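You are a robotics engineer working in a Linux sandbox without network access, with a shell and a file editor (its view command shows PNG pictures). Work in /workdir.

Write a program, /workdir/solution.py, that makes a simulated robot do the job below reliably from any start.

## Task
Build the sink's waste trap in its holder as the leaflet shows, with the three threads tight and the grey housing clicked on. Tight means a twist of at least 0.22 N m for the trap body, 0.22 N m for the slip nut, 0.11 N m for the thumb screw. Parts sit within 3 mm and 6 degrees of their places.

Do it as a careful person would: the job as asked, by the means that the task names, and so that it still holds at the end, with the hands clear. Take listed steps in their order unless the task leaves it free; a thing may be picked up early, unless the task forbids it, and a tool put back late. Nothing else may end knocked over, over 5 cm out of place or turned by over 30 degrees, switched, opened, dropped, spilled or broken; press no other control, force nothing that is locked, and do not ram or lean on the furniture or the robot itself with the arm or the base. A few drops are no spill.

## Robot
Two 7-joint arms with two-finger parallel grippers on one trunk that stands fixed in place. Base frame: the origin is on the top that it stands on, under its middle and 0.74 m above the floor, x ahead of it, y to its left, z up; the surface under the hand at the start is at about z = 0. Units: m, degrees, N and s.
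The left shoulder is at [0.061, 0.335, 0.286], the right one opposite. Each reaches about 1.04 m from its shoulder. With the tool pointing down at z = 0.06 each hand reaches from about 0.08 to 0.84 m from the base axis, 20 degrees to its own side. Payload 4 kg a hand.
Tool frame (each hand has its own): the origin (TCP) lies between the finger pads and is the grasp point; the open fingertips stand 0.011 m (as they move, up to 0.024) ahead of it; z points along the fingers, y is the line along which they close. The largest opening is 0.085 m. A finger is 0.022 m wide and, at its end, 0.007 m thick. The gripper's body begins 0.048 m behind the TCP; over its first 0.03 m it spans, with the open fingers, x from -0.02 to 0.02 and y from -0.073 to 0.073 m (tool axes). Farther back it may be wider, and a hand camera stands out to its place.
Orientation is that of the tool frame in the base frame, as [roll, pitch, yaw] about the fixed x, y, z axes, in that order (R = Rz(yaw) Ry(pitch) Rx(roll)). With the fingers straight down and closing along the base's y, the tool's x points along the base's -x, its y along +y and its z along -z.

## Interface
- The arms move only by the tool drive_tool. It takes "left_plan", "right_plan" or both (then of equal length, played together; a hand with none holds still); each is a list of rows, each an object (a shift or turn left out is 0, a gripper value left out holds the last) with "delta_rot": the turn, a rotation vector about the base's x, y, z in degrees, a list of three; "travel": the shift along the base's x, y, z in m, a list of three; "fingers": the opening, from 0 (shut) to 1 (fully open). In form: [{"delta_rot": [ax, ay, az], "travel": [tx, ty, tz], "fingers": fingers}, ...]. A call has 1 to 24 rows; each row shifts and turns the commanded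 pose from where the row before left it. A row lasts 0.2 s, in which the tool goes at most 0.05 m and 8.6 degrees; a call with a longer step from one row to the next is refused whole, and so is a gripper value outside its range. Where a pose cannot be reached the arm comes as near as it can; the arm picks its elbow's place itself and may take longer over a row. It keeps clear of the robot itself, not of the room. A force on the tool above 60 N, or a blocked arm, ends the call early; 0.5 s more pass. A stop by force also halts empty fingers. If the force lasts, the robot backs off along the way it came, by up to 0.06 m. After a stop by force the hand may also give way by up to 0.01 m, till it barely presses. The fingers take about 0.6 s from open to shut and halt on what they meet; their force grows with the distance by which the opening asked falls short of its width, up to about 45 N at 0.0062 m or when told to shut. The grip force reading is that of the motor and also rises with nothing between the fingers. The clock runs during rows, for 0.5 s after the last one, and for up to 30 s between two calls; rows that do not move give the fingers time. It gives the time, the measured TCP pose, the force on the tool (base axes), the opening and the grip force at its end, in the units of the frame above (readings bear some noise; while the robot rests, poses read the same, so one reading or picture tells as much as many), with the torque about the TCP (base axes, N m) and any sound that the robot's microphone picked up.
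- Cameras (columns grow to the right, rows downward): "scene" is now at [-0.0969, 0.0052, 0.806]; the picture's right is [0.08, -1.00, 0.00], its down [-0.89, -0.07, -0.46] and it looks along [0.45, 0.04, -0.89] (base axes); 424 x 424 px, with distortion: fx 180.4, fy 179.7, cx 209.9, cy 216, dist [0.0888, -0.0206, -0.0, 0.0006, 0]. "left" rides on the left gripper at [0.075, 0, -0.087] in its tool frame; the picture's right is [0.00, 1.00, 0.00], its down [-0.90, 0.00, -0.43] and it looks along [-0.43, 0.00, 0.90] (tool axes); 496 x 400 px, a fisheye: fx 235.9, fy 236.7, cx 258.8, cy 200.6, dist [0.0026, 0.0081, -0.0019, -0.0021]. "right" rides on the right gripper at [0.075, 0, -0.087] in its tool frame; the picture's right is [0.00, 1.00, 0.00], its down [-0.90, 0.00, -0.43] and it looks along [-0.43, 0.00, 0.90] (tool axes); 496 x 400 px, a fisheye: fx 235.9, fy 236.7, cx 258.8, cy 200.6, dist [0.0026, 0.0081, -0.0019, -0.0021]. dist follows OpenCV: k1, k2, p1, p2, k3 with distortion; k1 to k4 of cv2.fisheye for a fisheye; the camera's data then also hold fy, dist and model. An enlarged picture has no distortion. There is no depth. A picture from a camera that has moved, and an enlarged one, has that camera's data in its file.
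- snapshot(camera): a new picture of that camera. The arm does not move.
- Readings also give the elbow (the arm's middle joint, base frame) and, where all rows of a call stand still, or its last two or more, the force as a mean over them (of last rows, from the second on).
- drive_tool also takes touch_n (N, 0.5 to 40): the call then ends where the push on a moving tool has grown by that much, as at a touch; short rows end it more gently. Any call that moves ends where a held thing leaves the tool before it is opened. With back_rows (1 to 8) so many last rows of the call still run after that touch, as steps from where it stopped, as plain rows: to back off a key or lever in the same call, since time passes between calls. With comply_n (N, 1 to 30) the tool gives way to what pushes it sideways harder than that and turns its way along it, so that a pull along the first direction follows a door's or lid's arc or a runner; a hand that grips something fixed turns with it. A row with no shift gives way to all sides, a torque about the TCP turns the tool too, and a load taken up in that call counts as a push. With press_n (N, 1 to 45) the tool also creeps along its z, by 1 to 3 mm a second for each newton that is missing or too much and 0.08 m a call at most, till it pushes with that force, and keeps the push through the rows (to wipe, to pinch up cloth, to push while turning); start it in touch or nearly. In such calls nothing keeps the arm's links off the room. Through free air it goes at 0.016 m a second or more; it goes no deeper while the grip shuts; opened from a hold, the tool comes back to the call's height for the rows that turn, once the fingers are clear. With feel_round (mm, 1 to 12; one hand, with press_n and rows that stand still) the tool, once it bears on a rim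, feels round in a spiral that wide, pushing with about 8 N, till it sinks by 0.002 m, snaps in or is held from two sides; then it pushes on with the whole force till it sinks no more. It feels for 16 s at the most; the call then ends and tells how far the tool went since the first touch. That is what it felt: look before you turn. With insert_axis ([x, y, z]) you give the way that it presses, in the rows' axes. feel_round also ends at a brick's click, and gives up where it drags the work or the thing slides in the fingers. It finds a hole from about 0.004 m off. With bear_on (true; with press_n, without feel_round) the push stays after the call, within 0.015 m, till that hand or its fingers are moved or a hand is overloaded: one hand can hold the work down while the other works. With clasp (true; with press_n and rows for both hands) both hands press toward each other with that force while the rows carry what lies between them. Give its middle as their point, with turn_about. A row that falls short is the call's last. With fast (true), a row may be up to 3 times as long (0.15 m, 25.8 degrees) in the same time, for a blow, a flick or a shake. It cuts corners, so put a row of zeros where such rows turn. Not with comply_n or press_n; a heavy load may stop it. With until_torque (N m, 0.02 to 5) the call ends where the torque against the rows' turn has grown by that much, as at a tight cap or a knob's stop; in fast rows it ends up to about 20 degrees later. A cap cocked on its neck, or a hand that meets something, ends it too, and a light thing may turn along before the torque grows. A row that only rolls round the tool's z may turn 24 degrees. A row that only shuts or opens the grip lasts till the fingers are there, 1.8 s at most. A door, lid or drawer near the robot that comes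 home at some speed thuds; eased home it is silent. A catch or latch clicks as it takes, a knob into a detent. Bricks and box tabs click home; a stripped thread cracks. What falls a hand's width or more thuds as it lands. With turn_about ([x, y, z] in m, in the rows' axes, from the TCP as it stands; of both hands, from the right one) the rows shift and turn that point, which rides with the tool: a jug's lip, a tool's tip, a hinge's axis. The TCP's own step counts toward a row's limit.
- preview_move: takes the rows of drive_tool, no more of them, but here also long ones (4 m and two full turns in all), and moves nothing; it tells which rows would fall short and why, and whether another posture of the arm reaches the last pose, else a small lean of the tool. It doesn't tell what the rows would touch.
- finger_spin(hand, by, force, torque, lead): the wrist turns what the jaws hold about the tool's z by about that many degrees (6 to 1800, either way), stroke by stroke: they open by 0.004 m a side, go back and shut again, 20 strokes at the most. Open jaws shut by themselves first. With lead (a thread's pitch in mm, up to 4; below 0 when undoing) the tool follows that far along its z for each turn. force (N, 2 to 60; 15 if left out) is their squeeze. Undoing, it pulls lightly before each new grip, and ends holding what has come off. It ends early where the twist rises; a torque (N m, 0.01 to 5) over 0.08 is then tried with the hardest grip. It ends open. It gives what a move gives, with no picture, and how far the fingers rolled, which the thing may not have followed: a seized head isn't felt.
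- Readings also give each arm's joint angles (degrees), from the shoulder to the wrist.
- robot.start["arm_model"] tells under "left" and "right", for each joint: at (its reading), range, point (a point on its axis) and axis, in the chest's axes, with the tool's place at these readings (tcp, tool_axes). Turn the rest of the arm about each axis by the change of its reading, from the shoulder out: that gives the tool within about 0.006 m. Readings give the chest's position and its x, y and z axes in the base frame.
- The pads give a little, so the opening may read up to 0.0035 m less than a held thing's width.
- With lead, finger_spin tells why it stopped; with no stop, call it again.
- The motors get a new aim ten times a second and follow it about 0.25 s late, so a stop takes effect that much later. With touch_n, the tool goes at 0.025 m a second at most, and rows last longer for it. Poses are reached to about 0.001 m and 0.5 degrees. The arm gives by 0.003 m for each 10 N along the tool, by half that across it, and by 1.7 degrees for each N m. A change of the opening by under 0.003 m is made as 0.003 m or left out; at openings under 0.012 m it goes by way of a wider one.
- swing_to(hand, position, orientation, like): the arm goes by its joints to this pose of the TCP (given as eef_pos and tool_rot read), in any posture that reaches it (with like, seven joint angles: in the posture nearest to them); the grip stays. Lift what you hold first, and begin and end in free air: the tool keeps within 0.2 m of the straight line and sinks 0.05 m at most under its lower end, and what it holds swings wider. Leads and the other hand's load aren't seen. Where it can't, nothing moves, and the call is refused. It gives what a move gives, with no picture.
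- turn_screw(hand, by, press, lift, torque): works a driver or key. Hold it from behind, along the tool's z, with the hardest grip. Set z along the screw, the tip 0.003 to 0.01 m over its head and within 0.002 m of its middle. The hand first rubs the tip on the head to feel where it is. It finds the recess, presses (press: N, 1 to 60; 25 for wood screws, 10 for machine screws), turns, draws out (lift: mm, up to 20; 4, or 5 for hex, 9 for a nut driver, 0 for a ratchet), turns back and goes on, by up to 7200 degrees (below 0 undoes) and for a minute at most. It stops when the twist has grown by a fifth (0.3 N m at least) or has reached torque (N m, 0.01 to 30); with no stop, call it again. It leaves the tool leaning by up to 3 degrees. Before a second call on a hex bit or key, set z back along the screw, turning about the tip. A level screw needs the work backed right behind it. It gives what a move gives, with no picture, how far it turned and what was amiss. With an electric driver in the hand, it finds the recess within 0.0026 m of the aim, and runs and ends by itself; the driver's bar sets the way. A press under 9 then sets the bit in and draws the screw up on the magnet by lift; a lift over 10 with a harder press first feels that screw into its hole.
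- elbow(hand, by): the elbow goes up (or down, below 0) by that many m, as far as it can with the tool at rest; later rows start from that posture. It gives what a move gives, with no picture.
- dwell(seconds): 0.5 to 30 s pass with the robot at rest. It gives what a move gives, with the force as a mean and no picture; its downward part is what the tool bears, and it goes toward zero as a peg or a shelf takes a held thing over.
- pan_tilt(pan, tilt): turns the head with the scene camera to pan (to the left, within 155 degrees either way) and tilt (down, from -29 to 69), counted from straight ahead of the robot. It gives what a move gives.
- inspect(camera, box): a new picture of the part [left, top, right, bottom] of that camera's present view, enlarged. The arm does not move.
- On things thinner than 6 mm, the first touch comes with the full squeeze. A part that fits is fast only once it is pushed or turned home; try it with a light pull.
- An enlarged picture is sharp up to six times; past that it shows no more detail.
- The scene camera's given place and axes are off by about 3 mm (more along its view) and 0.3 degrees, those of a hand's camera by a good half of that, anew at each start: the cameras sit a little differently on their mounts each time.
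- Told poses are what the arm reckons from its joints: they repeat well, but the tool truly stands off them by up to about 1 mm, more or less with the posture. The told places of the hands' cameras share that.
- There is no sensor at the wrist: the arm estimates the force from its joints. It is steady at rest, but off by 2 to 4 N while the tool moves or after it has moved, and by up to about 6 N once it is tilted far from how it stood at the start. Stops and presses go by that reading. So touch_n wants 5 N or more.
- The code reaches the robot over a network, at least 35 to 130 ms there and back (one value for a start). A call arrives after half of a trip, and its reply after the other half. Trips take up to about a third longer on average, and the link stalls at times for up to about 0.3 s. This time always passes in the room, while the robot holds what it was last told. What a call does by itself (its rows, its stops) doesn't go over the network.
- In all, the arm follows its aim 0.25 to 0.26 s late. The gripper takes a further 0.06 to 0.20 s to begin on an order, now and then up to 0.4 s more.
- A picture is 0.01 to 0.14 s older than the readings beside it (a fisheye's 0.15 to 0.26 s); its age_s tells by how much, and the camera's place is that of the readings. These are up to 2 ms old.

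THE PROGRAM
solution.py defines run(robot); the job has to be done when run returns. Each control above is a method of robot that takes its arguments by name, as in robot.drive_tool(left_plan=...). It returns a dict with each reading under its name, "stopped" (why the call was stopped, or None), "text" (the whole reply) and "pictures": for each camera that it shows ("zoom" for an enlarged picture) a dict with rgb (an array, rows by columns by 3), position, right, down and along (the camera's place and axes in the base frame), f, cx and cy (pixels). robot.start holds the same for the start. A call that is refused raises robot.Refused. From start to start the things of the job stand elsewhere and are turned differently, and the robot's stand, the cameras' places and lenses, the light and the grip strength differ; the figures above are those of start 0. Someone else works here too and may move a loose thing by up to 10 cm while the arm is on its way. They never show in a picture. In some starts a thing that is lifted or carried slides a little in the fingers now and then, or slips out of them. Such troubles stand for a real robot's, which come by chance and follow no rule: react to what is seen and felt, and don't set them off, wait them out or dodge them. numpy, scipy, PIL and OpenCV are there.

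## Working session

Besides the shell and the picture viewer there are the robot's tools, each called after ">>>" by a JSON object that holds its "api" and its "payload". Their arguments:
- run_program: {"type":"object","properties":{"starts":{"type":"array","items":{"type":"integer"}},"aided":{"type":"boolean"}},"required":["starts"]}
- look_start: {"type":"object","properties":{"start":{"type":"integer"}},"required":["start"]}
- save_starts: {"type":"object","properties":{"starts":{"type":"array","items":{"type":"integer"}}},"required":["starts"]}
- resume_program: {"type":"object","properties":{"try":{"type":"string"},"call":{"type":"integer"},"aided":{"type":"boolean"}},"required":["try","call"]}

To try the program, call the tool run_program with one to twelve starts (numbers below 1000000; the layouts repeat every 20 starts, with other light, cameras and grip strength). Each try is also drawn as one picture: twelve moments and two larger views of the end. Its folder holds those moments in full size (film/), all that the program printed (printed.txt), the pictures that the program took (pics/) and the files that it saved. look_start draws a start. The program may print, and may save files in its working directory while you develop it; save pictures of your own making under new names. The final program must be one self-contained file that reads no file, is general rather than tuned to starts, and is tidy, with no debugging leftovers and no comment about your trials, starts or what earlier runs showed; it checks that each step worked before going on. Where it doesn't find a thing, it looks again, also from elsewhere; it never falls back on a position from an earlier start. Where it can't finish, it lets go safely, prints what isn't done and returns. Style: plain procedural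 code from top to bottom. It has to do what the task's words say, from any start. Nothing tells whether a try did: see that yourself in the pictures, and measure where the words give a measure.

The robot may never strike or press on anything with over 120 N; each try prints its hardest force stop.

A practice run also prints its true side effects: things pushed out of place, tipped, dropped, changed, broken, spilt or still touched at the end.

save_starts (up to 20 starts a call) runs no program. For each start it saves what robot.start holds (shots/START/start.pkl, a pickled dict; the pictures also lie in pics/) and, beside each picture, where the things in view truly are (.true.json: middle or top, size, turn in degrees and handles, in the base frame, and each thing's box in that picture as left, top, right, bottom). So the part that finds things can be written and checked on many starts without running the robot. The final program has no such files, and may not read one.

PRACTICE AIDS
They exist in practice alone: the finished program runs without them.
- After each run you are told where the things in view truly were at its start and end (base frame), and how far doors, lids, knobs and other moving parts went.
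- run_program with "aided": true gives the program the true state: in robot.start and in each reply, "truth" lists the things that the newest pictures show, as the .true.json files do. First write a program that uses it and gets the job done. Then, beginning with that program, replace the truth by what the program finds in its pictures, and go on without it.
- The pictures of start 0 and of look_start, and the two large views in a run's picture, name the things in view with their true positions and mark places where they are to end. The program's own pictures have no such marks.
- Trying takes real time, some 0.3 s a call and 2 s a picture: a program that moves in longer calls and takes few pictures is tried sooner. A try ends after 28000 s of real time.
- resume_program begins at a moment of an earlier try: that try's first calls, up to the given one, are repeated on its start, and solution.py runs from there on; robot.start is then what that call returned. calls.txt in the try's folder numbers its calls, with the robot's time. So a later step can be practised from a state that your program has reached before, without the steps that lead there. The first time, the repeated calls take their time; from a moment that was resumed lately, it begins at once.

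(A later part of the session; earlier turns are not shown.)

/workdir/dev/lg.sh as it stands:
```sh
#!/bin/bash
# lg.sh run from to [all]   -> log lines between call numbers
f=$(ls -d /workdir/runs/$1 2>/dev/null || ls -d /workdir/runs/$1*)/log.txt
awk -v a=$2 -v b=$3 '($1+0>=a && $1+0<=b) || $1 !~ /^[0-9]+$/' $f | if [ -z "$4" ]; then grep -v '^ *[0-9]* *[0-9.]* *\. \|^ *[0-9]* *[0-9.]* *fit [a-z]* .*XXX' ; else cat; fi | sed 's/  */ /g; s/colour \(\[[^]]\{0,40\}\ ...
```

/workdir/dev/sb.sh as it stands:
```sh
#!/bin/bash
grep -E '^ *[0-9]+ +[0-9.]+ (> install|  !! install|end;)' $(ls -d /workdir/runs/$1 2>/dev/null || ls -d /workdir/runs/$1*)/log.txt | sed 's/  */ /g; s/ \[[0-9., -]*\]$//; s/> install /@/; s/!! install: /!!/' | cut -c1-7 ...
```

```bash
cd /workdir/dev; cat p4.py
```

```text
# ---------------------------------------------------------------- planning

PARKED = np.array([-75.0, 10, 0, 95, 0, 75, 0])
ROOMY = 0.025
APPROACH = 0.075
SCREW_IN_BLOCK = 0.006


def obstacles(*without):
    parts = [part_posts(name, pose) for name, pose in job['poses'].items() if name not in without]
    return np.vstack([fixed_posts(), job['clutter'], job['rail'], *parts])


def parked_balls(hand):
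    return np.vstack([arm_balls(hand, PARKED), placed(forward(hand, PARKED)[2], gripper_balls(0.085)[:3])])


def posture(hand, poses, balls, posts, near=None):
    """The room along these neighbouring tool poses and the joints at the first, in the best posture."""
    best = -1.0, None
    idle = body_balls(other(hand)) if job['steadying'] == other(hand) else parked_balls(other(hand))
    for swivel in (0, 25, -25, 50, -50):
        chain = [solve_arm(hand, poses[0], swivel, near)]
        for pose in poses[1:]:
            chain.append(None if chain[-1] is None else solve_arm(hand, pose, swivel, chain[-1]))
        if chain[-1] is None or np.abs(np.diff(chain, axis=0)).max(initial=0) > 50:
            continue
        room = min(ROOMY, *[arm_gap(hand, joints, balls, posts, idle) for joints in chain])
        spare = min((JOINT_LIMITS - np.abs(chain)).min(), 15)
        score = room * (1 - abs(swivel) / 150) * (0.5 + spare / 30) if room > 0 else room
        if score > best[0]:
            best = score, chain[0]
        if score > ROOMY * 0.8:
            break
    return best


def room_at(hand, joints, balls, posts, idle):
    ends = placed(forward(hand, joints)[2], balls)
    return min(arm_gap(hand, joints, balls, posts, idle), (ends[:, 2] - ends[:, 3]).min())


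def way_room(start, end, room_of, grace=0.02):
    """The least room on a swing from one posture to another; near its ends, less is needed by grace."""
    span, room = np.abs(end - start).max(), ROOMY
    for share in np.linspace(0, 1, int(span / (4 if grace else 1.5)) + 3):
        room = min(room, room_of(start + share * (end - start)) + max(0, grace - 0.002 * span * min(share, 1 - share)))
        if room < 0:
            break
    return room


def raised(hand, joints, balls, posts):
    """Postures above this one, with the tool as it is or else pointing down."""
    tool = forward(hand, joints)[2]
    level = aligning(tool[:3, 2], -Z) @ tool[:3, :3]
    out = unit((tool[:3, 3] - shoulder(hand)) * [1, 1, 0])
    for height in (0.14, 0.22, 0.32, 0.42):
        place = tool[:3, 3] + max(height - tool[2, 3], 0.03) * Z
        for pose in (frame(place, tool[:3, :3]), frame(place, level), frame(place + 0.08 * out, level)):
            room, higher = posture(hand, [pose], balls, posts, joints)
            if room > 0 and np.abs(higher - joints).max() < 70:
                yield higher
                break


def held_high(goal):
    return np.array([0.0, 5, 0, 75, 0, 85, goal[6]])


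def detours(goal):
    """No posture on the way at first, then one with the hand held high, then others like it."""
    yield []
    yield [held_high(goal)]
    for _ in range(16):
        yield [np.clip(held_high(goal) + job['chance'].uniform(-1, 1, 7) * [70, 15, 0, 25, 60, 25, 90], -160, 160)]


def winding_way(hand, start, goal, room_of):
    """A way out of tight places, found by growing random branches from both of its ends until they meet."""
    def spare(joints):
        x, _, z = forward(hand, joints)[2][:3, 3]
        wanted = least + 0.25 * MM * min(norm(joints - start), norm(joints - goal))
        return min(room_of(joints) - min(wanted, 0.02), x + 0.25, 0.55 - z)

    def clear(a, b):
        return spare(b) > 0 and way_room(a, b, spare, 0) > 0

    def nearest(branches, joints):
        return min(branches, key=lambda branch: norm(branch[-1] - joints))

    least = min(6 * MM, 0.7 * room_of(start), 0.7 * room_of(goal))
    corners, trees = np.array([start, goal, held_high(goal)]), ([[start]], [[goal]])
    low, high = np.clip([corners.min(0) - 35, corners.max(0) + 35], 3 - JOINT_LIMITS, JOINT_LIMITS - 3)
    for count in range(3000 if least > 2.5 * MM else 0):
        aim = job['chance'].uniform(low, high)
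        branch = nearest(trees[count % 2], aim)
        branch = [*branch, branch[-1] + unit(aim - branch[-1]) * job['chance'].uniform(8, 60)]
        if clear(*branch[-2:]):
            trees[count % 2].append(branch)
            met = nearest(trees[1 - count % 2], branch[-1])
            if clear(met[-1], branch[-1]):
                return shortened(met + branch[::-1] if count % 2 else branch + met[::-1], clear)
    raise Setback('there is no clear way for the arm')


def shortened(way, clear):
    """The stops after the first that cannot be left out of a way."""
    if len(way) < 2:
        return []
    stop = next((k for k in range(len(way) - 1, 1, -1) if clear(way[0], way[k])), 1)
    return [way[stop], *shortened(way[stop:], clear)]


def whim():
    """A small random bonus for a choice, which grows with each setback so that another one gets its turn."""
    return job['setbacks'] * 2 * MM * job['chance'].random()


def find_way(hand, goal, balls, posts):
    """Postures that lead to the goal with room to spare, over as low a way as will do."""
    def room_of(joints):
        return room_at(hand, joints, balls, posts, idle)

    start, idle = joints_of(hand), body_balls(other(hand))[::2]
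    firsts, lasts = [[end, *raised(hand, end, balls, posts)] for end in (start, goal)]
    rooms, best = {}, (-1.0, None)
    for count, middle in enumerate(detours(goal)):
        if count > 1 and best[0] > 0.008:
            break
        for i, k in sorted(np.ndindex(len(firsts), len(lasts)), key=lambda pair: (max(pair), sum(pair))):
            way = [start, *[firsts[i]] * (i > 0), *middle, *[lasts[k]] * (k > 0), goal]
            room = ROOMY
            for a, b in zip(way, way[1:]):
                key = a.tobytes(), b.tobytes()
                if key not in rooms:
                    rooms[key] = way_room(a, b, room_of)
                room = min(room, rooms[key])
                if room <= best[0]:
                    break
            if room >= 0.02:
                return way[1:]
            best = max(best, (room, way[1:]), key=first)
    return best[1] if best[0] > 3 * MM else winding_way(hand, start, goal, room_of)


def swing_along(hand, goal, pose=None):
    """Swings in pieces that are short enough for the tool to follow the way that was checked."""
    start = joints_of(hand)
    places = np.array([forward(hand, joints)[2][:3, 3] for joints in np.linspace(start, goal, 9)])
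    bulge = np.linalg.norm(places - np.linspace(places[0], places[-1], 9), axis=1).max()
    if bulge < 0.12 and places[:, 2].min() > places[[0, -1], 2].min() - 0.025 and swing(hand, goal, pose):
        return
    if np.abs(goal - start).max() > 12:
        swing_along(hand, (start + goal) / 2)
        swing_along(hand, goal, pose)
    elif move(hand, forward(hand, goal)[2] if pose is None else pose):
        raise Setback('the arm was stopped on its way')


def tool_balls(hand):
    """The gripper and what it holds, in the tool's frame."""
    grip = job['load'].get(hand)
    return np.vstack([gripper_balls(width_of(hand))] + ([part_balls(grip['name'], grip['held'])] if grip else []))


def travel(hand, joints, pose=None):
    if joints is not PARKED and not job['steadying']:
        park(other(hand))
    way = find_way(hand, joints, tool_balls(hand), obstacles())
    for stop in way[:-1]:
        swing_along(hand, stop)
    swing_along(hand, joints, pose)
    if joints is not PARKED:
        drive(hand, [{}] * 3)


def park(hand):
    if norm(tool_of(hand)[:3, 3] - forward(hand, PARKED)[2][:3, 3]) > 0.02:
        travel(hand, PARKED)


def attitude_of(pose):
    """Whether a part stands (0), lies (90) or is upside down (180)."""
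    return 90 * round(angle_between(pose[:3, 2], Z) / 90)


def opening_for(width):
    return width + (11 * MM if width < 0.01 else 18 * MM)


def pinch(point, width, axes, beyond=8 * MM):
    """The tool's pose with its fingertips that far beyond a point, but clear of the table."""
    tool = frame(point + (beyond - tip_reach(width)) * axes[:, 2], axes)
    lowest = apply(tool, tip_reach(width) * Z)[2] - 11 * MM * abs(axes[2, 0])
    return shifted(tool, max(0, 2 * MM - lowest) * Z)


def wall_point(name, pose, axes):
    """The underside of a ring's wall on the side of the tool's y."""
    out = unit(axes[:, 1] - (axes[:, 1] @ pose[:3, 2]) * pose[:3, 2])
    return pose[:3, 3] + SOLIDS[name][0]['corners'][:, 0].mean() * out


def high_side(name, pose):
    """The greatest height of a part's lower rim."""
    return pose[2, 3] + radius_of(name) * norm(pose[:2, 2])


def ring_grips(name, pose, pitch):
    """The pinches on a ring's wall, each as deep as what lies under it allows; on the trap, only at its high side."""
    wall, posts = np.ptp(SOLIDS[name][0]['corners'][:, 0]), obstacles(name)
    for axes in (downward(yaw, pitch) for yaw in range(0, 360, 15)):
        point = wall_point(name, pose, axes)
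        under = (np.hypot(*(posts[:, :2] - point[:2]).T) < posts[:, 2] + 8 * MM) & (posts[:, 4] < point[2] + 3 * MM)
        depth = np.clip(point[2] - posts[under, 4].max(initial=0), 0, 3.5 * MM) + 0.7 * MM
        tips = point + (8 * MM * abs(axes[2, 0]) - depth) * Z
        if not in_trap(name) or point[2] > high_side(name, pose) - 1.5 * MM:
            yield frame(tips - tip_reach(wall) * axes[:, 2], axes), wall


def edge_grips(name, pose, pitch):
    """The pinches from above on a ring that stands on its edge."""
    axis = pose[:3, 2]
    top = middle_of(name, pose) + (radius_of(name) - 2 * MM) * unit(Z - axis[2] * axis)
    for side in (90, -90):
        yield pinch(top, height_of(name), downward(heading(axis) + side, pitch), 6 * MM), height_of(name)


def boss_grips(name, pose, pitch):
    """The grips on the boss of a strainer that is upside down, with the fingertips' corners just over its flange."""
    width = 2 * SOLIDS[name][0]['corners'][2, 0]
    for axes in (downward(yaw, pitch) for yaw in range(0, 360, 15)):
        tips = apply(pose, 7.8 * MM * Z) + 11 * MM * np.sign(axes[2, 0].round(2)) * axes[:, 0]
        yield frame(tips - tip_reach(width) * axes[:, 2], axes), width


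def grips_on(name, pose, pitch):
    """The grips on a part with the tool leaning by pitch, as (tool pose, width)."""
    if name in RINGS:
        yield from (edge_grips if attitude_of(pose) == 90 else ring_grips)(name, pose, pitch)
        return
    if name == 'strainer' and attitude_of(pose) == 180:
        yield from boss_grips(name, pose, pitch)
        return
    width, deep, height, ledge = np.array(GRIPS[name]) * MM
    axis, lying = pose[:3, 2], attitude_of(pose) == 90
    for yaw in heading(axis) + np.array([0, 180]) if lying else range(0, 360, 15):
        axes = downward(yaw, pitch)
        along = axis @ axes
        if abs(along[1]) > 0.1:
            continue
        if along[2] < -0.99:
            yield pinch(apply(pose, deep * Z), width, axes, 0), width
        elif along[2] < 0.25 or not lying:
            clear = ledge + 11 * MM * abs(along[0]) + 8 * MM * max(0, -along[2])
            yield pinch(apply(pose, max(height, clear) * Z), width, axes), width
        if lying and abs(pitch) <= 25 and name == 'body':
            yield pinch(apply(pose @ OUTLET, 0.049 * Z), 0.031, downward(yaw + 90, pitch)), 0.031
            if along[2] > -0.05:
                yield pinch(apply(pose, 0.006 * Z), 0.057, axes), 0.057
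        elif lying and abs(pitch) <= 25 and height_of(name) < 0.065:
            yield pinch(middle_of(name, pose), height_of(name), downward(yaw + 90, pitch)), height_of(name)


def backed(tool, by=APPROACH):
    """The pose from which the hand comes in: back along the fingers, and mostly up."""
    return shifted(tool, by * unit(Z - tool[:3, 2]))


def well_backed(name, pose, tool):
    """Whether a ring is pinched where the rail or the table backs it, so that it cannot be squeezed out downward."""
    point = wall_point(name, pose, tool[:3, :3])
    return point[2] < 2 * MM or bool((np.linalg.norm(job['rail'][:, :2] - point[:2], axis=1) < 9 * MM).any())


def grip_options(name, pose, pitches, around_it, hands=HANDS, wanted=lambda held: True):
    """The grips that can be reached, the best first; pitches are listed from the most welcome on."""
    options = []
    for rank, pitch in enumerate(pitches):
        for tool, width in [*grips_on(name, pose, pitch), *(grips_on(name, pose, -pitch) if pitch else ())]:
            posts, bonus = around_it, -0.005 * rank
            if name in RINGS:
                posts = posts[posts[:, 4] > wall_point(name, pose, tool[:3, :3])[2] + 3 * MM]
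                bonus += 0.008 * well_backed(name, pose, tool)
            balls, held = gripper_balls(opening_for(width)), inverse(tool) @ pose
            way_in = [backed(tool), backed(tool, APPROACH / 2), tool]
            lifted = np.vstack([part_balls(name, way @ held) for way in way_in[:2]])
            gap = min(gap_to_posts(placed(tool, balls), posts), gap_to_posts(lifted, fixed_posts()))
            for hand in hands if wanted(held) and gap >= 0 else ():
                room, joints = posture(hand, way_in, balls, posts, joints_of(hand))
                stretch = norm((pose[:3, 3] - shoulder(hand))[:2])
                if room > 1.5 * MM:
                    merit = min(room, 0.018) + 0.1 * room + bonus + whim()
                    merit -= 0.01 * abs(stretch - 0.35) + 1e-5 * abs(joints[6] - 90)
                    options.append({'name': name, 'hand': hand, 'held': held, 'width': width, 'joints': joints,
                                    'room': room, 'merit': merit})
        if any(option['room'] > 0.015 for option in options):
            break
    return sorted(options, key=lambda option: -option['merit'])


def lean_of(held):
    """The angle between a held part's axis and the way back along the tool."""
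    return angle_between(held[:3, 2], -Z)


def direct_grips(name, pose, posts, hands=HANDS):
    """The grips with which a part can go into the trap."""
    return [] if attitude_of(pose) else grip_options(name, pose, (0, 15), posts, hands)


def righting_grips(name, pose, posts):
    """The grips with which a part can be stood upright."""
    pitches = (45, 35, 25, 55) if attitude_of(pose) else (0, 15, 30, 45, 60)
    return grip_options(name, pose, pitches, posts, wanted=lambda held: lean_of(held) < 70)


def shifting_grips(name, pose, posts):
    """The grips with which a part can only be laid down elsewhere."""
    pitches = {0: (), 90: (0, 12, 25), 180: (45, 55)}[attitude_of(pose)]
    return grip_options(name, pose, pitches, posts)


def site_posts():
    """The room that the finished trap needs, with the circle that its outlet sweeps."""
    x, y, _ = job['poses']['holder'][:3, 3]
    return np.array([(x, y, 0.03, 0, 0.225), (x, y, 0.066, 0.082, 0.122)])


def free_spots(near, posts):
    """Places in front of the robot where a part could be put down, the best first."""
    spots = np.array([(x, y, 0.0) for x in np.arange(0.17, 0.5, 0.02) for y in np.arange(-0.35, 0.56, 0.02)])
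    posts = posts[posts[:, 0] < 0.62]
    room = (np.hypot(spots[:, :1] - posts[:, 0], spots[:, 1:2] - posts[:, 1]) - posts[:, 2]).min(1)
    merit = np.minimum(room, 0.09) - 0.05 * np.linalg.norm(spots - near, axis=1) + [3 * whim() for _ in spots]
    chosen = []
    for k in np.argsort(-merit):
        if room[k] > 0.04 and all(norm(spots[k] - spot) > 0.07 for spot in chosen):
            chosen.append(spots[k])
    return chosen[:8]


def put_down_option(grip, targets, posts, rise=0.04, enough=0.8 * ROOMY):
    """The roomiest of these poses for a part that is held this way, as (room, pose, joints above it)."""
    hand, opened = grip['hand'], gripper_balls(opening_for(grip['width']))
    balls = np.vstack([opened, part_balls(grip['name'], grip['held'])])
    best = -1.0, None, None
    for target in targets:
        tool = target @ inverse(grip['held'])
        if tool[2, 2] > -0.3 or gap_to_posts(placed(tool, balls), posts) <= best[0]:
            continue
        room, joints = posture(hand, [shifted(tool, rise * Z), tool], balls, posts, joints_of(hand))
        room = min(room, posture(hand, [tool, backed(tool)], opened, posts)[0])
        if room > best[0]:
            best = room, target, joints
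        if room > enough:
            break
    return best


def on_table(name, axes, spot):
    """The pose in which a part that is turned this way touches the table at a spot."""
    pose = frame(spot - height_of(name) / 2 * axes[:, 2], axes)
    return shifted(pose, -rim_points(name, pose)[:, 2].min() * Z)


def plan_put_down(grip, near):
    """Where a held part can be put: upright if the grip allows, the screw in its block, or else as it goes."""
    name, lean, back = grip['name'], lean_of(grip['held']), unit(-grip['held'][2, :3] * [1, 1, 0])
    attitude = 0 if lean < 74 else 90 if lean < 115 else 75 if lean < 155 else 180
    if name in RINGS and abs(grip['held'][1, 2]) > 0.6:
        # A ring that is held by its faces is set down aslant, so that it tips over.
        attitude = 50
    turned = [about_z(yaw) @ turn(np.cross(back, Z), attitude) for yaw in range(0, 360, 30)]
    if name == 'screw' and attitude == 0:
        hole = job['poses']['block'][:3, 3] + SCREW_IN_BLOCK * Z
        return put_down_option(grip, [frame(hole, a) for a in turned], obstacles(name, 'block'), 0.05)
    posts = np.vstack([obstacles(name), site_posts()])
    targets = (on_table(name, axes, spot) for spot in free_spots(near, posts) for axes in turned)
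    if attitude == 90:
        targets = (target for target in targets if easy_to_right(name, target, posts))
    return put_down_option(grip, targets, posts)


def easy_to_right(name, pose, posts):
    grips = [grip for grip in righting_grips(name, pose, posts) if grip['room'] > 0.012]
    return any(plan_put_down(grip, pose[:3, 3])[0] > 0.01 for grip in from_both_sides(grips, 1))


def from_both_sides(grips, count):
    """The best grips with the camera toward the part's top, and the best with it toward its foot."""
    sides = [[grip for grip in grips if (grip['held'][0, 2] > 0) == side][:count] for side in (True, False)]
    return sorted(sum(sides, []), key=lambda grip: -grip['merit'])


def plan_regrip(name, posts):
    """The grip by which a part is best brought nearer to standing free; None if there is none."""
    pose, best = job['poses'][name], (2 * MM, None)
    for grips in (righting_grips, shifting_grips):
        for grip in from_both_sides(grips(name, pose, posts), 4):
            if grip['room'] > best[0] + 3 * MM * bool(best[1]):
                room = min(grip['room'], plan_put_down(grip, pose[:3, 3])[0])
                best = max(best, (room, dict(grip, room=room)), key=first)
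        if best[0] > 6 * MM:
            break
    return best[1]


def ease_of(name, posts):
    """The room that the best way of taking a part has among these obstacles."""
    grips = direct_grips(name, job['poses'][name], posts)[:1] or [plan_regrip(name, posts)]
    return grips[0]['room'] if grips[0] else 0.0


def shut_in(name):
    """Whether the growing trap would hit a loose part or keep the hands from it."""
    pose, earlier = job['poses'][name], ORDER[:ORDER.index(name) + 1]
    if name in RINGS or norm((pose[:3, 3] - job['poses']['holder'][:3, 3])[:2]) > 0.22:
        return False
    if gap_to_posts(part_balls(name, pose), site_posts()) < 6 * MM:
        return True
    later = ease_of(name, np.vstack([obstacles(*earlier), site_posts()]))
    return later < 6 * MM and ease_of(name, obstacles(name)) > later + MM
```

```bash
cd /workdir/dev; ./sb.sh 065_start127; W=170 ./lg.sh 065_start127 570 780; cat log.py
```

```text
57@cup;74 !!injected drop;77@cup;215@seal;264@tube;289@body;330 !!injected drop;333@body;387 !!something is in the way of the fingers;389@body;398 !!something is in the way of the fingers;400@body;502@pipe;534@washer;570@nut;585 !!injected drop;588@nut;797 !!the nut could not be taken from above;799@nut;1005 !!the nut could not be taken from above;1007@nut;1194 !!the nut could not be taken from above;1196@nut;1395 !!the nut could not be taken from above;1397@nut;1572 !!the nut could not be taken from above;1574@nut;1578 !!the nut is not where it was seen;1580@nut;1594 !!the nut is not where it was seen;1597 end; real 2979 cpu 675;
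 570 1434.4 fit2 washer q=0.74 [349.9 150.4 144.1] tilt 0.0 yaw 0 | TRUE [348.0 150.0 146.0] tilt 0 yaw -98.0 z [143.0 149.0] err [1.9 0.4 1.2]
 570 1434.4 fit2 washer q=0.74 [349.7 150.4 145.0] tilt 4.4 yaw -0 | TRUE [348.0 150.0 146.0] tilt 0 yaw -98.0 z [143.0 149.0] err [1.9 0.5 2.1]
 570 1434.4 < look_in_trap [349.7 150.4 145.0] tilt 4.4 yaw -0
 570 1434.4 > install nut
 570 1434.4 > pick_up nut left lean 0 w 50.0 room 24.2
 573 1450.0 > look_at left nut
 574 1450.0 fit1 nut q=0.68 [383.3 391.8 0.0] tilt 0.0 yaw 0 | TRUE [383.0 392.0 12.0] tilt 0 yaw -174.0 z [0.0 24.0] err [0.3 -0.2 0.1]
 574 1450.0 < look_at [383.3 391.8 0.0] tilt 0.0 yaw 0 
 582 1463.4 > set_in nut left lean 0 w 50.0 room 24.2
 582 1463.4 > line_up nut left lean 0 w 50.0 room 24.2
 583 1466.0 DROP nut [382.3 197.1 203.6] tilt 0.1 yaw -0
 585 1468.7 !! line_up: injected drop 
 585 1468.7 !! set_in: injected drop 
 585 1468.7 !! install: injected drop 
 585 1468.7 > withdraw 
 588 1473.8 > install nut
 588 1473.8 > look_where_left nut
 588 1473.8 > stand_over_trap nut
 590 1480.7 > look_in_trap left nut
 591 1480.7 fit1 nut q=0.24 [349.2 153.0 127.0] tilt 0.0 yaw 0 | TRUE [415.0 333.0 12.0] tilt 180 yaw 141.0 z [0.0 24.0] err [-65.8 -180.0 127.1]
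 591 1480.7 !! look_in_trap: the nut is not to be seen on the trap 
 591 1480.7 > search nut
 591 1480.7 > look_down 
 595 1485.5 found nut [415.4 333.4 24.2] tilt 180.0 yaw 180
 595 1485.5 missing []
 595 1485.5 > study nut 
 601 1507.6 fit2 nut q=0.73 [415.4 333.7 24.0] tilt 180.0 yaw -180 | TRUE [415.0 333.0 12.0] tilt 180 yaw 141.0 z [0.0 24.0] err [0.4 0.7 -0.1]
 601 1507.6 > regrip nut
 601 1507.6 > pick_up nut left lean 135 w 50.0 room 17.5
 604 1524.6 > look_at left nut
 605 1524.6 fit1 nut q=0.49 [415.3 333.4 24.0] tilt 180.0 yaw -180 | TRUE [415.0 333.0 12.0] tilt 180 yaw 141.0 z [0.0 24.0] err [0.3 0.4 -0.1]
 605 1524.6 < look_at [415.3 333.4 24.0] tilt 180.0 yaw -180 
 612 1537.0 > put_down left
 612 1537.0 REFUSED swing_to swing_to was refused: it found no way there; nothing moved
 616 1548.5 held nut q=0.56 [410.6 382.3 64.4] tilt 75.2 yaw -0 moved [0.6 0.6 0.5] | TRUE [410.0 370.0 67.0] tilt 75 yaw 12.0 z [30.0 103.0] err [0.5 0.6 0.5]
 619 1555.0 > let_go left
 621 1558.8 > study nut 
 629 1582.0 fit2 nut q=0.17 [431.8 370.0 24.3] tilt 83.8 yaw -92 | TRUE [416.0 322.0 12.0] tilt 180 yaw -44.0 z [0.0 24.0] err [15.3 36.0 13.7]
 629 1582.0 fit2 nut q=0.15 [429.3 365.5 22.3] tilt 80.2 yaw -136 | TRUE [416.0 322.0 12.0] tilt 180 yaw -44.0 z [0.0 24.0] err [12.6 31.6 12.4]
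 629 1582.0 fit2 nut q=0.15 [429.3 365.4 22.6] tilt 80.3 yaw -52 | TRUE [416.0 322.0 12.0] tilt 180 yaw -44.0 z [0.0 24.0] err [12.5 31.5 12.6]
 629 1582.0 fit2 nut q=0.17 [430.3 370.4 26.8] tilt 83.7 yaw -95 | TRUE [416.0 322.0 12.0] tilt 180 yaw -44.0 z [0.0 24.0] err [13.9 36.3 16.1]
 629 1582.0 > look_where_left nut
 629 1582.0 > search nut
 629 1582.0 > look_down 
 633 1594.8 found nut [416.0 322.5 24.2] tilt 180.0 yaw 180
 633 1594.8 missing []
 633 1594.8 > study nut 
 640 1632.4 fit2 nut q=0.73 [416.6 322.3 23.5] tilt 179.8 yaw 180 | TRUE [416.0 322.0 12.0] tilt 180 yaw -44.0 z [0.0 24.0] err [0.6 0.2 -0.6]
 640 1632.4 > regrip nut
 640 1632.4 > pick_up nut left lean 135 w 50.0 room 17.5
 643 1649.7 > look_at left nut
 644 1649.7 fit1 nut q=0.46 [416.1 321.6 23.5] tilt 179.8 yaw 180 | TRUE [416.0 322.0 12.0] tilt 180 yaw -44.0 z [0.0 24.0] err [0.1 -0.4 -0.6]
 644 1649.7 fit1 nut q=0.56 [416.8 323.7 25.2] tilt 179.1 yaw 180 | TRUE [416.0 322.0 12.0] tilt 180 yaw -44.0 z [0.0 24.0] err [0.7 1.5 1.1]
 644 1649.7 < look_at [416.8 323.7 25.2] tilt 179.1 yaw 180 
 653 1665.0 > put_down left
 653 1665.0 REFUSED swing_to swing_to was refused: it found no way there; nothing moved
 657 1676.5 held nut q=0.53 [413.0 361.3 64.1] tilt 74.6 yaw -18 moved [0.4 -0.3 0.3] | TRUE [409.0 349.0 66.0] tilt 74 yaw 174.0 z [31.0 101.0] err [1.3 1.0 1.3]
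 660 1683.1 > let_go left
 662 1687.0 > study nut 
 671 1711.5 fit2 nut q=0.12 [376.6 322.1 27.9] tilt 101.3 yaw -100 | TRUE [399.0 297.0 12.0] tilt 180 yaw 138.0 z [0.0 24.0] err [-21.7 36.9 13.5]
 671 1711.5 fit2 nut q=0.12 [376.3 322.2 29.0] tilt 101.3 yaw -95 | TRUE [399.0 297.0 12.0] tilt 180 yaw 138.0 z [0.0 24.0] err [-22.0 37.1 14.6]
 671 1711.5 fit2 nut q=0.11 [383.0 323.9 48.9] tilt 99.8 yaw -130 | TRUE [399.0 297.0 12.0] tilt 180 yaw 138.0 z [0.0 24.0] err [-13.4 38.6 34.9]
 671 1711.5 fit2 nut q=0.10 [381.2 324.0 39.1] tilt 100.5 yaw -42 | TRUE [399.0 297.0 12.0] tilt 180 yaw 138.0 z [0.0 24.0] err [-14.6 38.5 25.0]
 671 1711.5 > look_where_left nut
 671 1711.5 > search nut
 671 1711.5 > look_down 
 675 1725.5 found nut [399.6 297.3 24.2] tilt 180.0 yaw 180
 675 1725.5 missing []
 675 1725.5 > study nut 
 682 1747.5 fit2 nut q=0.70 [399.8 296.8 23.9] tilt 179.7 yaw -180 | TRUE [399.0 297.0 12.0] tilt 180 yaw 138.0 z [0.0 24.0] err [0.8 -0.3 -0.2]
 682 1747.5 > regrip nut
 682 1747.5 > pick_up nut left lean 135 w 50.0 room 17.5
 686 1764.9 > look_at left nut
 687 1764.9 fit1 nut q=0.45 [399.2 296.5 23.9] tilt 179.7 yaw -180 | TRUE [399.0 297.0 12.0] tilt 180 yaw 138.0 z [0.0 24.0] err [0.2 -0.5 -0.2]
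 687 1764.9 fit1 nut q=0.56 [399.1 298.1 25.1] tilt 179.2 yaw -180 | TRUE [399.0 297.0 12.0] tilt 180 yaw 138.0 z [0.0 24.0] err [0.2 1.0 1.0]
 687 1764.9 < look_at [399.1 298.1 25.1] tilt 179.2 yaw -180 
 695 1779.0 > put_down left
 695 1779.0 REFUSED swing_to swing_to was refused: it found no way there; nothing moved
 699 1790.4 held nut q=0.55 [410.0 361.1 63.9] tilt 74.5 yaw 0 moved [0.4 -0.7 0.3] | TRUE [410.0 348.0 66.0] tilt 74 yaw 14.0 z [29.0 103.0] err [0.1 1.4 1.1]
 703 1798.4 > let_go left
 705 1802.1 > study nut 
 713 1825.4 fit2 nut q=0.16 [431.3 342.0 24.8] tilt 81.7 yaw -91 | TRUE [416.0 293.0 12.0] tilt 180 yaw -46.0 z [0.0 24.0] err [15.2 37.1 14.6]
 713 1825.4 fit2 nut q=0.16 [428.0 341.9 24.6] tilt 81.7 yaw -152 | TRUE [416.0 293.0 12.0] tilt 180 yaw -46.0 z [0.0 24.0] err [11.7 36.9 14.3]
 713 1825.4 fit2 nut q=0.14 [430.6 337.1 26.3] tilt 78.7 yaw -115 | TRUE [416.0 293.0 12.0] tilt 180 yaw -46.0 z [0.0 24.0] err [13.5 32.3 16.7]
 713 1825.4 fit2 nut q=0.16 [428.6 342.4 29.7] tilt 81.9 yaw -103 | TRUE [416.0 293.0 12.0] tilt 180 yaw -46.0 z [0.0 24.0] err [12.1 37.5 19.4]
 713 1825.4 > look_where_left nut
 713 1825.4 > search nut
 713 1825.4 > look_down 
 717 1839.3 found nut [416.6 294.1 24.2] tilt 180.0 yaw 180
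 717 1839.3 missing []
 717 1839.3 > study nut 
 724 1861.4 fit2 nut q=0.73 [416.6 293.7 24.1] tilt 179.9 yaw -180 | TRUE [416.0 293.0 12.0] tilt 180 yaw -46.0 z [0.0 24.0] err [0.6 0.6 0.0]
 724 1861.4 > regrip nut
 724 1861.4 > pick_up nut left lean 135 w 50.0 room 17.5
 728 1877.9 > look_at left nut
 729 1877.9 fit1 nut q=0.45 [416.3 293.9 24.1] tilt 179.9 yaw -180 | TRUE [416.0 293.0 12.0] tilt 180 yaw -46.0 z [0.0 24.0] err [0.3 0.9 0.0]
 729 1877.9 fit1 nut q=0.55 [416.4 295.3 25.3] tilt 179.2 yaw -180 | TRUE [416.0 293.0 12.0] tilt 180 yaw -46.0 z [0.0 24.0] err [0.4 2.2 1.2]
 729 1877.9 < look_at [416.4 295.3 25.3] tilt 179.2 yaw -180 
 738 1894.0 > put_down left
 738 1894.0 REFUSED swing_to swing_to was refused: it found no way there; nothing moved
 742 1905.5 held nut q=0.56 [410.4 360.4 63.6] tilt 74.5 yaw 0 moved [0.4 -1.1 -0.2] | TRUE [410.0 348.0 66.0] tilt 74 yaw -164.0 z [29.0 102.0] err [0.5 0.8 0.8]
 745 1912.1 > let_go left
 747 1915.9 > study nut 
 755 1939.3 fit2 nut q=0.15 [402.2 311.9 33.0] tilt 92.2 yaw -72 | TRUE [410.0 315.0 12.0] tilt 180 yaw 136.0 z [0.0 24.0] err [-12.0 8.2 20.5]
 755 1939.3 fit2 nut q=0.20 [407.5 307.7 21.6] tilt 70.1 yaw 97 | TRUE [410.0 315.0 12.0] tilt 180 yaw 136.0 z [0.0 24.0] err [-3.4 4.0 13.7]
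 755 1939.3 fit2 nut q=0.27 [409.4 309.0 9.0] tilt 31.0 yaw 102 | TRUE [410.0 315.0 12.0] tilt 180 yaw 136.0 z [0.0 24.0] err [-0.9 0.2 7.4]
 755 1939.3 fit2 nut q=0.33 [412.9 312.1 7.2] tilt 22.7 yaw 119 | TRUE [410.0 315.0 12.0] tilt 180 yaw 136.0 z [0.0 24.0] err [-0.7 0.1 6.4]
 755 1939.3 > look_where_left nut
 755 1939.3 > search nut
 755 1939.3 > look_down 
 759 1952.2 found nut [410.8 315.7 24.2] tilt 180.0 yaw 180
 759 1952.2 missing []
 759 1952.2 > study nut 
 767 1989.4 fit2 nut q=0.73 [410.7 314.9 23.9] tilt 179.9 yaw 180 | TRUE [410.0 315.0 12.0] tilt 180 yaw 136.0 z [0.0 24.0] err [0.7 -0.1 -0.2]
 767 1989.4 > regrip nut
 767 1989.4 > pick_up nut left lean 135 w 50.0 room 17.5
 770 2005.9 > look_at left nut
 771 2005.9 fit1 nut q=0.48 [410.3 314.8 23.9] tilt 179.9 yaw 180 | TRUE [410.0 315.0 12.0] tilt 180 yaw 136.0 z [0.0 24.0] err [0.3 -0.3 -0.2]
 771 2005.9 fit1 nut q=0.57 [410.9 316.4 25.2] tilt 179.2 yaw -180 | TRUE [410.0 315.0 12.0] tilt 180 yaw 136.0 z [0.0 24.0] err [0.8 1.2 1.1]
 771 2005.9 < look_at [410.9 316.4 25.2] tilt 179.2 yaw -180 
 777 2017.0 > put_down left
 777 2017.0 REFUSED swing_to swing_to was refused: it found no way there; nothing moved


# ======== development logging
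import pickle, time, os, traceback
np.set_printoptions(precision=4, suppress=True, linewidth=200)
TN = {'cup':'trap cup','seal':'cup seal','tube':'dip tube','pipe':'inlet pipe','washer':'pipe washer','gasket':'waste gasket','strainer':'waste strainer','body':'trap body','nut':'slip nut','housing':'waste housing','screw':'thumb screw','block':'screw block'}
L = {'n': 0, 'truth': {}, 'file': None, 'depth': 0, 'cpu': time.process_time(), 'k': 0}
def log(*a):
    if L['file'] is None: L['file'] = open('log.txt', 'w')
    print(f"{L['n']:4d} {job['now'].get('t', 0):7.1f} " + '  ' * L['depth'] + ' '.join(str(x) for x in a), file=L['file'], flush=True)
def mm(v): return '[' + ' '.join(f'{x * 1000:.1f}' for x in v) + ']'
def ps(p): return f"{mm(p[:3, 3])} tilt {angle_between(p[:3, 2], Z):.1f} yaw {heading(p[:3, 0]):.0f}"
def tr(name, pose=None):
    t = L['truth'].get(TN.get(name))
    if not t or t[0] < L['n']: return ''
    t = t[1]
    d = '' if pose is None else ' err ' + mm(middle_of(name, pose) - t['centre'])
    return f"| TRUE {mm(t['centre'])} tilt {t['tilt']} yaw {t['yaw']} z {mm(t['foot_top_z'])}{d}"
_act = act
def act(name, **arguments):
    cpu = time.process_time() - L['cpu']
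    try: r = _act(name, **arguments)
    except Setback as e:
        log('REFUSED', name, e); raise
    L['n'] += 1; L['cpu'] = time.process_time()
    for t in r.get('truth') or []: L['truth'][t['name']] = (L['n'], t)
    hand = arguments.get('hand') or ('left' if 'left_plan' in arguments else 'right' if 'right_plan' in arguments else None)
    opts = {k: (np.round(v, 3).tolist() if isinstance(v, list) else v) for k, v in arguments.items() if k not in ('left_plan', 'right_plan', 'hand', 'position', 'orientation', 'like')}
    rows = arguments.get('left_plan') or arguments.get('right_plan')
    s = f". {name[:6]} {(hand or '-')[0]} " + (f"{len(rows)}r " if rows else '') + (f"f={rows[0]['fingers'] * 85:.1f} " if rows and 'fingers' in rows[0] else '') + (str(opts) if opts else '')
    if hand: s += f" -> {mm(r[hand + '_eef_pos'])} F{np.round(r[hand + '_wrist_force'], 1)} w{r[hand + '_gripper_width'] * 1000:.1f} j7 {r[hand + '_joint angles'][6]:.0f}"
    if r.get('stopped'): s += f" STOP {r['stopped']}"
    if r.get('heard'): s += f" HEARD {r['heard']}"
    extra = [l for l in r.get('text', '').split('\n') if l and not l.startswith(('t:', 'left', 'right', 'chest', 'head', 'stopped', 'heard'))]
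    if name in ('finger_spin',) or 'feel_round' in arguments or 'until_torque' in arguments: s += f" M{r[hand + '_moment']} {extra}"
    if cpu > 1.5: s += f' cpu {cpu:.1f}'
    log(s)
    return r
def picture(tag, view, items):
    L['k'] += 1
    name = f"v{L['n']:04d}_{tag}"
    im = np.ascontiguousarray(view['rgb'][:, :, ::-1]).astype(np.uint8)
    meta = {k: x for k, x in view.items() if isinstance(k, str) and k not in ('rgb', 'tones', *SHADES)}
    meta.update(png=cv2.imencode('.png', im)[1], items=items, table=job['lens'][view['camera']]['table'], tool=tool_of(view['camera']), width=width_of(view['camera']), truth={k: t for k, (n, t) in L['truth'].items() if n == L['n']}, poses=dict(job['poses']), built=list(job['built']))
    pickle.dump(meta, open(name + '.pkl', 'wb'))
    for n, pose, others in items:
        p, w = visible_edges(view, n, pose, others, 2.5 * MM)
        for u in project(view, apply(pose, p)): cv2.circle(im, tuple(int(round(x * 8)) for x in u), 7, (0, 255, 0), -1, cv2.LINE_AA, 3)
    cv2.putText(im, name, (4, 16), 0, 0.55, (0, 0, 255), 2)
    cv2.imwrite(name + '.jpg', im)
_best_fit = best_fit
def best_fit(views, name, starts, shifts, freedoms, others=(), possible=lambda p: True):
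    q, pose = _best_fit(views, name, starts, shifts, freedoms, others, possible)
    if not L.get('held'):
        log(f'fit{len(views)} {name} q={q:.2f}', ps(pose), tr(name, pose))
        for k, view in enumerate(views): picture(name + ['', '_b'][k], view, [(name, pose, others)])
    return q, pose
_has_colour = has_colour
def has_colour(view, name, pose, others=()):
    if name not in RINGS: return True
    points = apply(pose, skin_points(view, name, pose))
    points = points[unhidden(points, view['pose'][:3, 3], others, view['boxes'])]
    L.setdefault('col', []).append(round(float(sample(likeness(view, COLOURS[name]), project(view, points)).mean()), 2) if len(points) > 3 else -1)
    return _has_colour(view, name, pose, others)
_fit_held = fit_held
def fit_held(view, grip):
    before = tool_of(grip['hand']) @ grip['held']
    pose = before
    try:
        L['held'] = True; pose = _fit_held(view, grip)
        q = refine([view], grip['name'], pose, slides(Z), (), 0.5)[0]
        log(f"held {grip['name']} q={q:.2f}", ps(pose), 'moved', mm(pose[:3, 3] - before[:3, 3]), tr(grip['name'], pose))
        return pose
    finally:
        L['held'] = False; picture('held_' + grip['name'], view, [(grip['name'], pose, ())])
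def traced(fn, show=lambda *a: '', result=lambda r: ''):
    def wrapper(*a, **k):
        log(f'> {fn.__name__}', show(*a))
        L['depth'] += 1; L['col'] = []
        try: r = fn(*a, **k)
        except Setback as e:
            log(f'!! {fn.__name__}: {e}', L['col'][:30] or ''); raise
        finally: L['depth'] -= 1
        if result(r): log(f'< {fn.__name__}', result(r), ('colour ' + str(L['col'][:30])) if L['col'] and fn.__name__.startswith('look') else '')
        return r
    return wrapper
def gs(g): return f"{g['name']} {g['hand']} lean {lean_of(g['held']):.0f} w {g['width'] * 1000:.1f} room {g['room'] * 1000:.1f}"
def strs(*a): return ' '.join(gs(x) if isinstance(x, dict) and 'held' in x else x if isinstance(x, str) else '' for x in a)
for _n in 'study search survey look_where_left look_down get_bearings pick_up put_down regrip withdraw line_up find_hexagon set_in press_down grip_in_trap hold_housing release_housing tighten click_housing leave_off let_go stand_over_trap'.split():
    if _n in globals(): globals()[_n] = traced(globals()[_n], strs)
look_at = traced(look_at, strs, ps); look_in_trap = traced(look_in_trap, strs, ps)
calibrate = traced(calibrate, strs, lambda r: ps(r) + ' mounts ' + ' '.join(mm(job['mount'][h][:3, 3]) + str(Rotation.from_matrix(job['mount'][h][:3, :3]).as_rotvec(degrees=True).round(2)) for h in HANDS))
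lower = traced(lower, strs, lambda r: f'{r * 1000:.1f}')
_travel = travel
def travel(hand, joints, pose=None):
    grip = job['load'].get(hand); salt, *drops = open('/workdir/dev/inject.txt').read().split()
    if grip and grip['name'] in drops and grip['name'] not in job.setdefault('dropped', set()):
        rng = np.random.default_rng([int(salt), ORDER.index(grip['name']), int(1e3 * job['poses']['holder'][0, 3]), int(1e3 * (1 + job['poses']['holder'][1, 3]))])
        share, early = rng.uniform(0.05, 0.95), rng.random() < 0.4
        if early or near_axis(forward(hand, joints)[2][:3, 3], 0.05):
            job['dropped'].add(grip['name']); park(other(hand))
            way = [joints_of(hand), *find_way(hand, joints, tool_balls(hand), obstacles())]
            ends = np.cumsum([np.abs(b - a).max() + 1 for a, b in zip(way, way[1:])]); k = int(np.searchsorted(ends, share * ends[-1]))
            for stop in way[1:k + 1]: swing_along(hand, stop)
            swing_along(hand, way[k + 1] + (way[k] - way[k + 1]) * (ends[k] - share * ends[-1]) / (ends[k] - (ends[k - 1] if k else 0)))
            log('DROP', grip['name'], ps(tool_of(hand) @ grip['held']))
            v = rng.normal(0, 0.008, 3) * [1, 1, 0]
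            drive(hand, [{'fingers': min(1, (grip['width'] + 0.014) / 0.085), 'travel': v.tolist()}] + [{'travel': v.tolist()}] + [{}] * 3); squeeze(grip)
            raise Setback('injected drop')
    return _travel(hand, joints, pose)
_identify = identify
def identify(view):
    before = set(job['poses']); _identify(view)
    for n in job['poses']:
        if n not in before: log('found', n, ps(job['poses'][n]))
    log('missing', missing())
_install = traced(install, strs)
def slim(v): return {k: x for k, x in v.items() if isinstance(k, str)} if isinstance(v, dict) else v
def install(name):
    state = {k: v for k, v in job.items() if k not in ('robot', 'now', 'overview')}
    state['now'] = {k: v for k, v in job['now'].items() if k != 'pictures'}
    if L.get('ov') is not job['overview']:
        L['ov'] = job['overview']; L['ovf'] = os.path.abspath(f"overview_{L['n']}.pkl")
        pickle.dump({k: (x.astype(np.float16) if getattr(x, 'ndim', 0) > 1 and x.size > 1000 and x.dtype.kind == 'f' and k != 'table' else x) for k, x in slim(job['overview']).items() if k not in SHADES and k != 'table'} | {'corner': job['overview']['table'][0, 0]}, open(L['ovf'], 'wb'))
    pickle.dump((L['n'], name, state, os.path.basename(L['ovf'])), open(f"job_{L['n']:04d}_{name}.pkl", 'wb'))
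    return _install(name)
def restore(path):
    n, name, state, ovf = pickle.load(open(path, 'rb'))
    job.update(setbacks=0, chance=np.random.default_rng(0), bystanders=state['clutter'], unproven=set()); job.update(state); L['n'] = n
    ov = pickle.load(open(os.path.join(os.path.dirname(path), ovf), 'rb'))
    ov = {k: (x.astype(np.float32) if getattr(x, 'dtype', None) == np.float16 else x) for k, x in ov.items()}
    h, w = ov['shown'].shape; c = ov.pop('corner')
    ov['table'] = np.dstack([*np.meshgrid(c[0] - CELL * np.arange(h), c[1] - CELL * np.arange(w), indexing='ij'), np.zeros((h, w))])
    job['overview'] = dict(ov, boxes=())
    return name
_run = run
def run(robot):
    t0 = time.time()
    try:
        if robot.start['t'] > 0:
            job['robot'] = robot
            import glob
            folder = open('/workdir/dev/resume.txt').read().strip()
            files = [f for pattern in folder.split() for f in sorted(glob.glob(pattern + '/job_*.pkl'))]
            def off(f):
                now = pickle.load(open(f, 'rb'))[2]['now']
                return 0.01 * abs(now['t'] - robot.start['t']) + sum(norm(np.subtract(now[h + '_eef_pos'], robot.start[h + '_eef_pos'])) for h in HANDS)
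            f = min(files, key=off)
            begun = restore(f); job['now'] = {**job['now'], **robot.start}; log('resumed', f)
            for name in ORDER[ORDER.index(begun):]:
                if not persist(install, name) or name in open('/workdir/dev/until.txt').read().split(): break
            persist(leave_off); print('built', job['built'])
        else: _run(robot)
    except Exception:
        log(traceback.format_exc()); print(traceback.format_exc()[-600:])
    log('end; real', round(time.time() - t0), 'cpu', round(time.process_time()))
```

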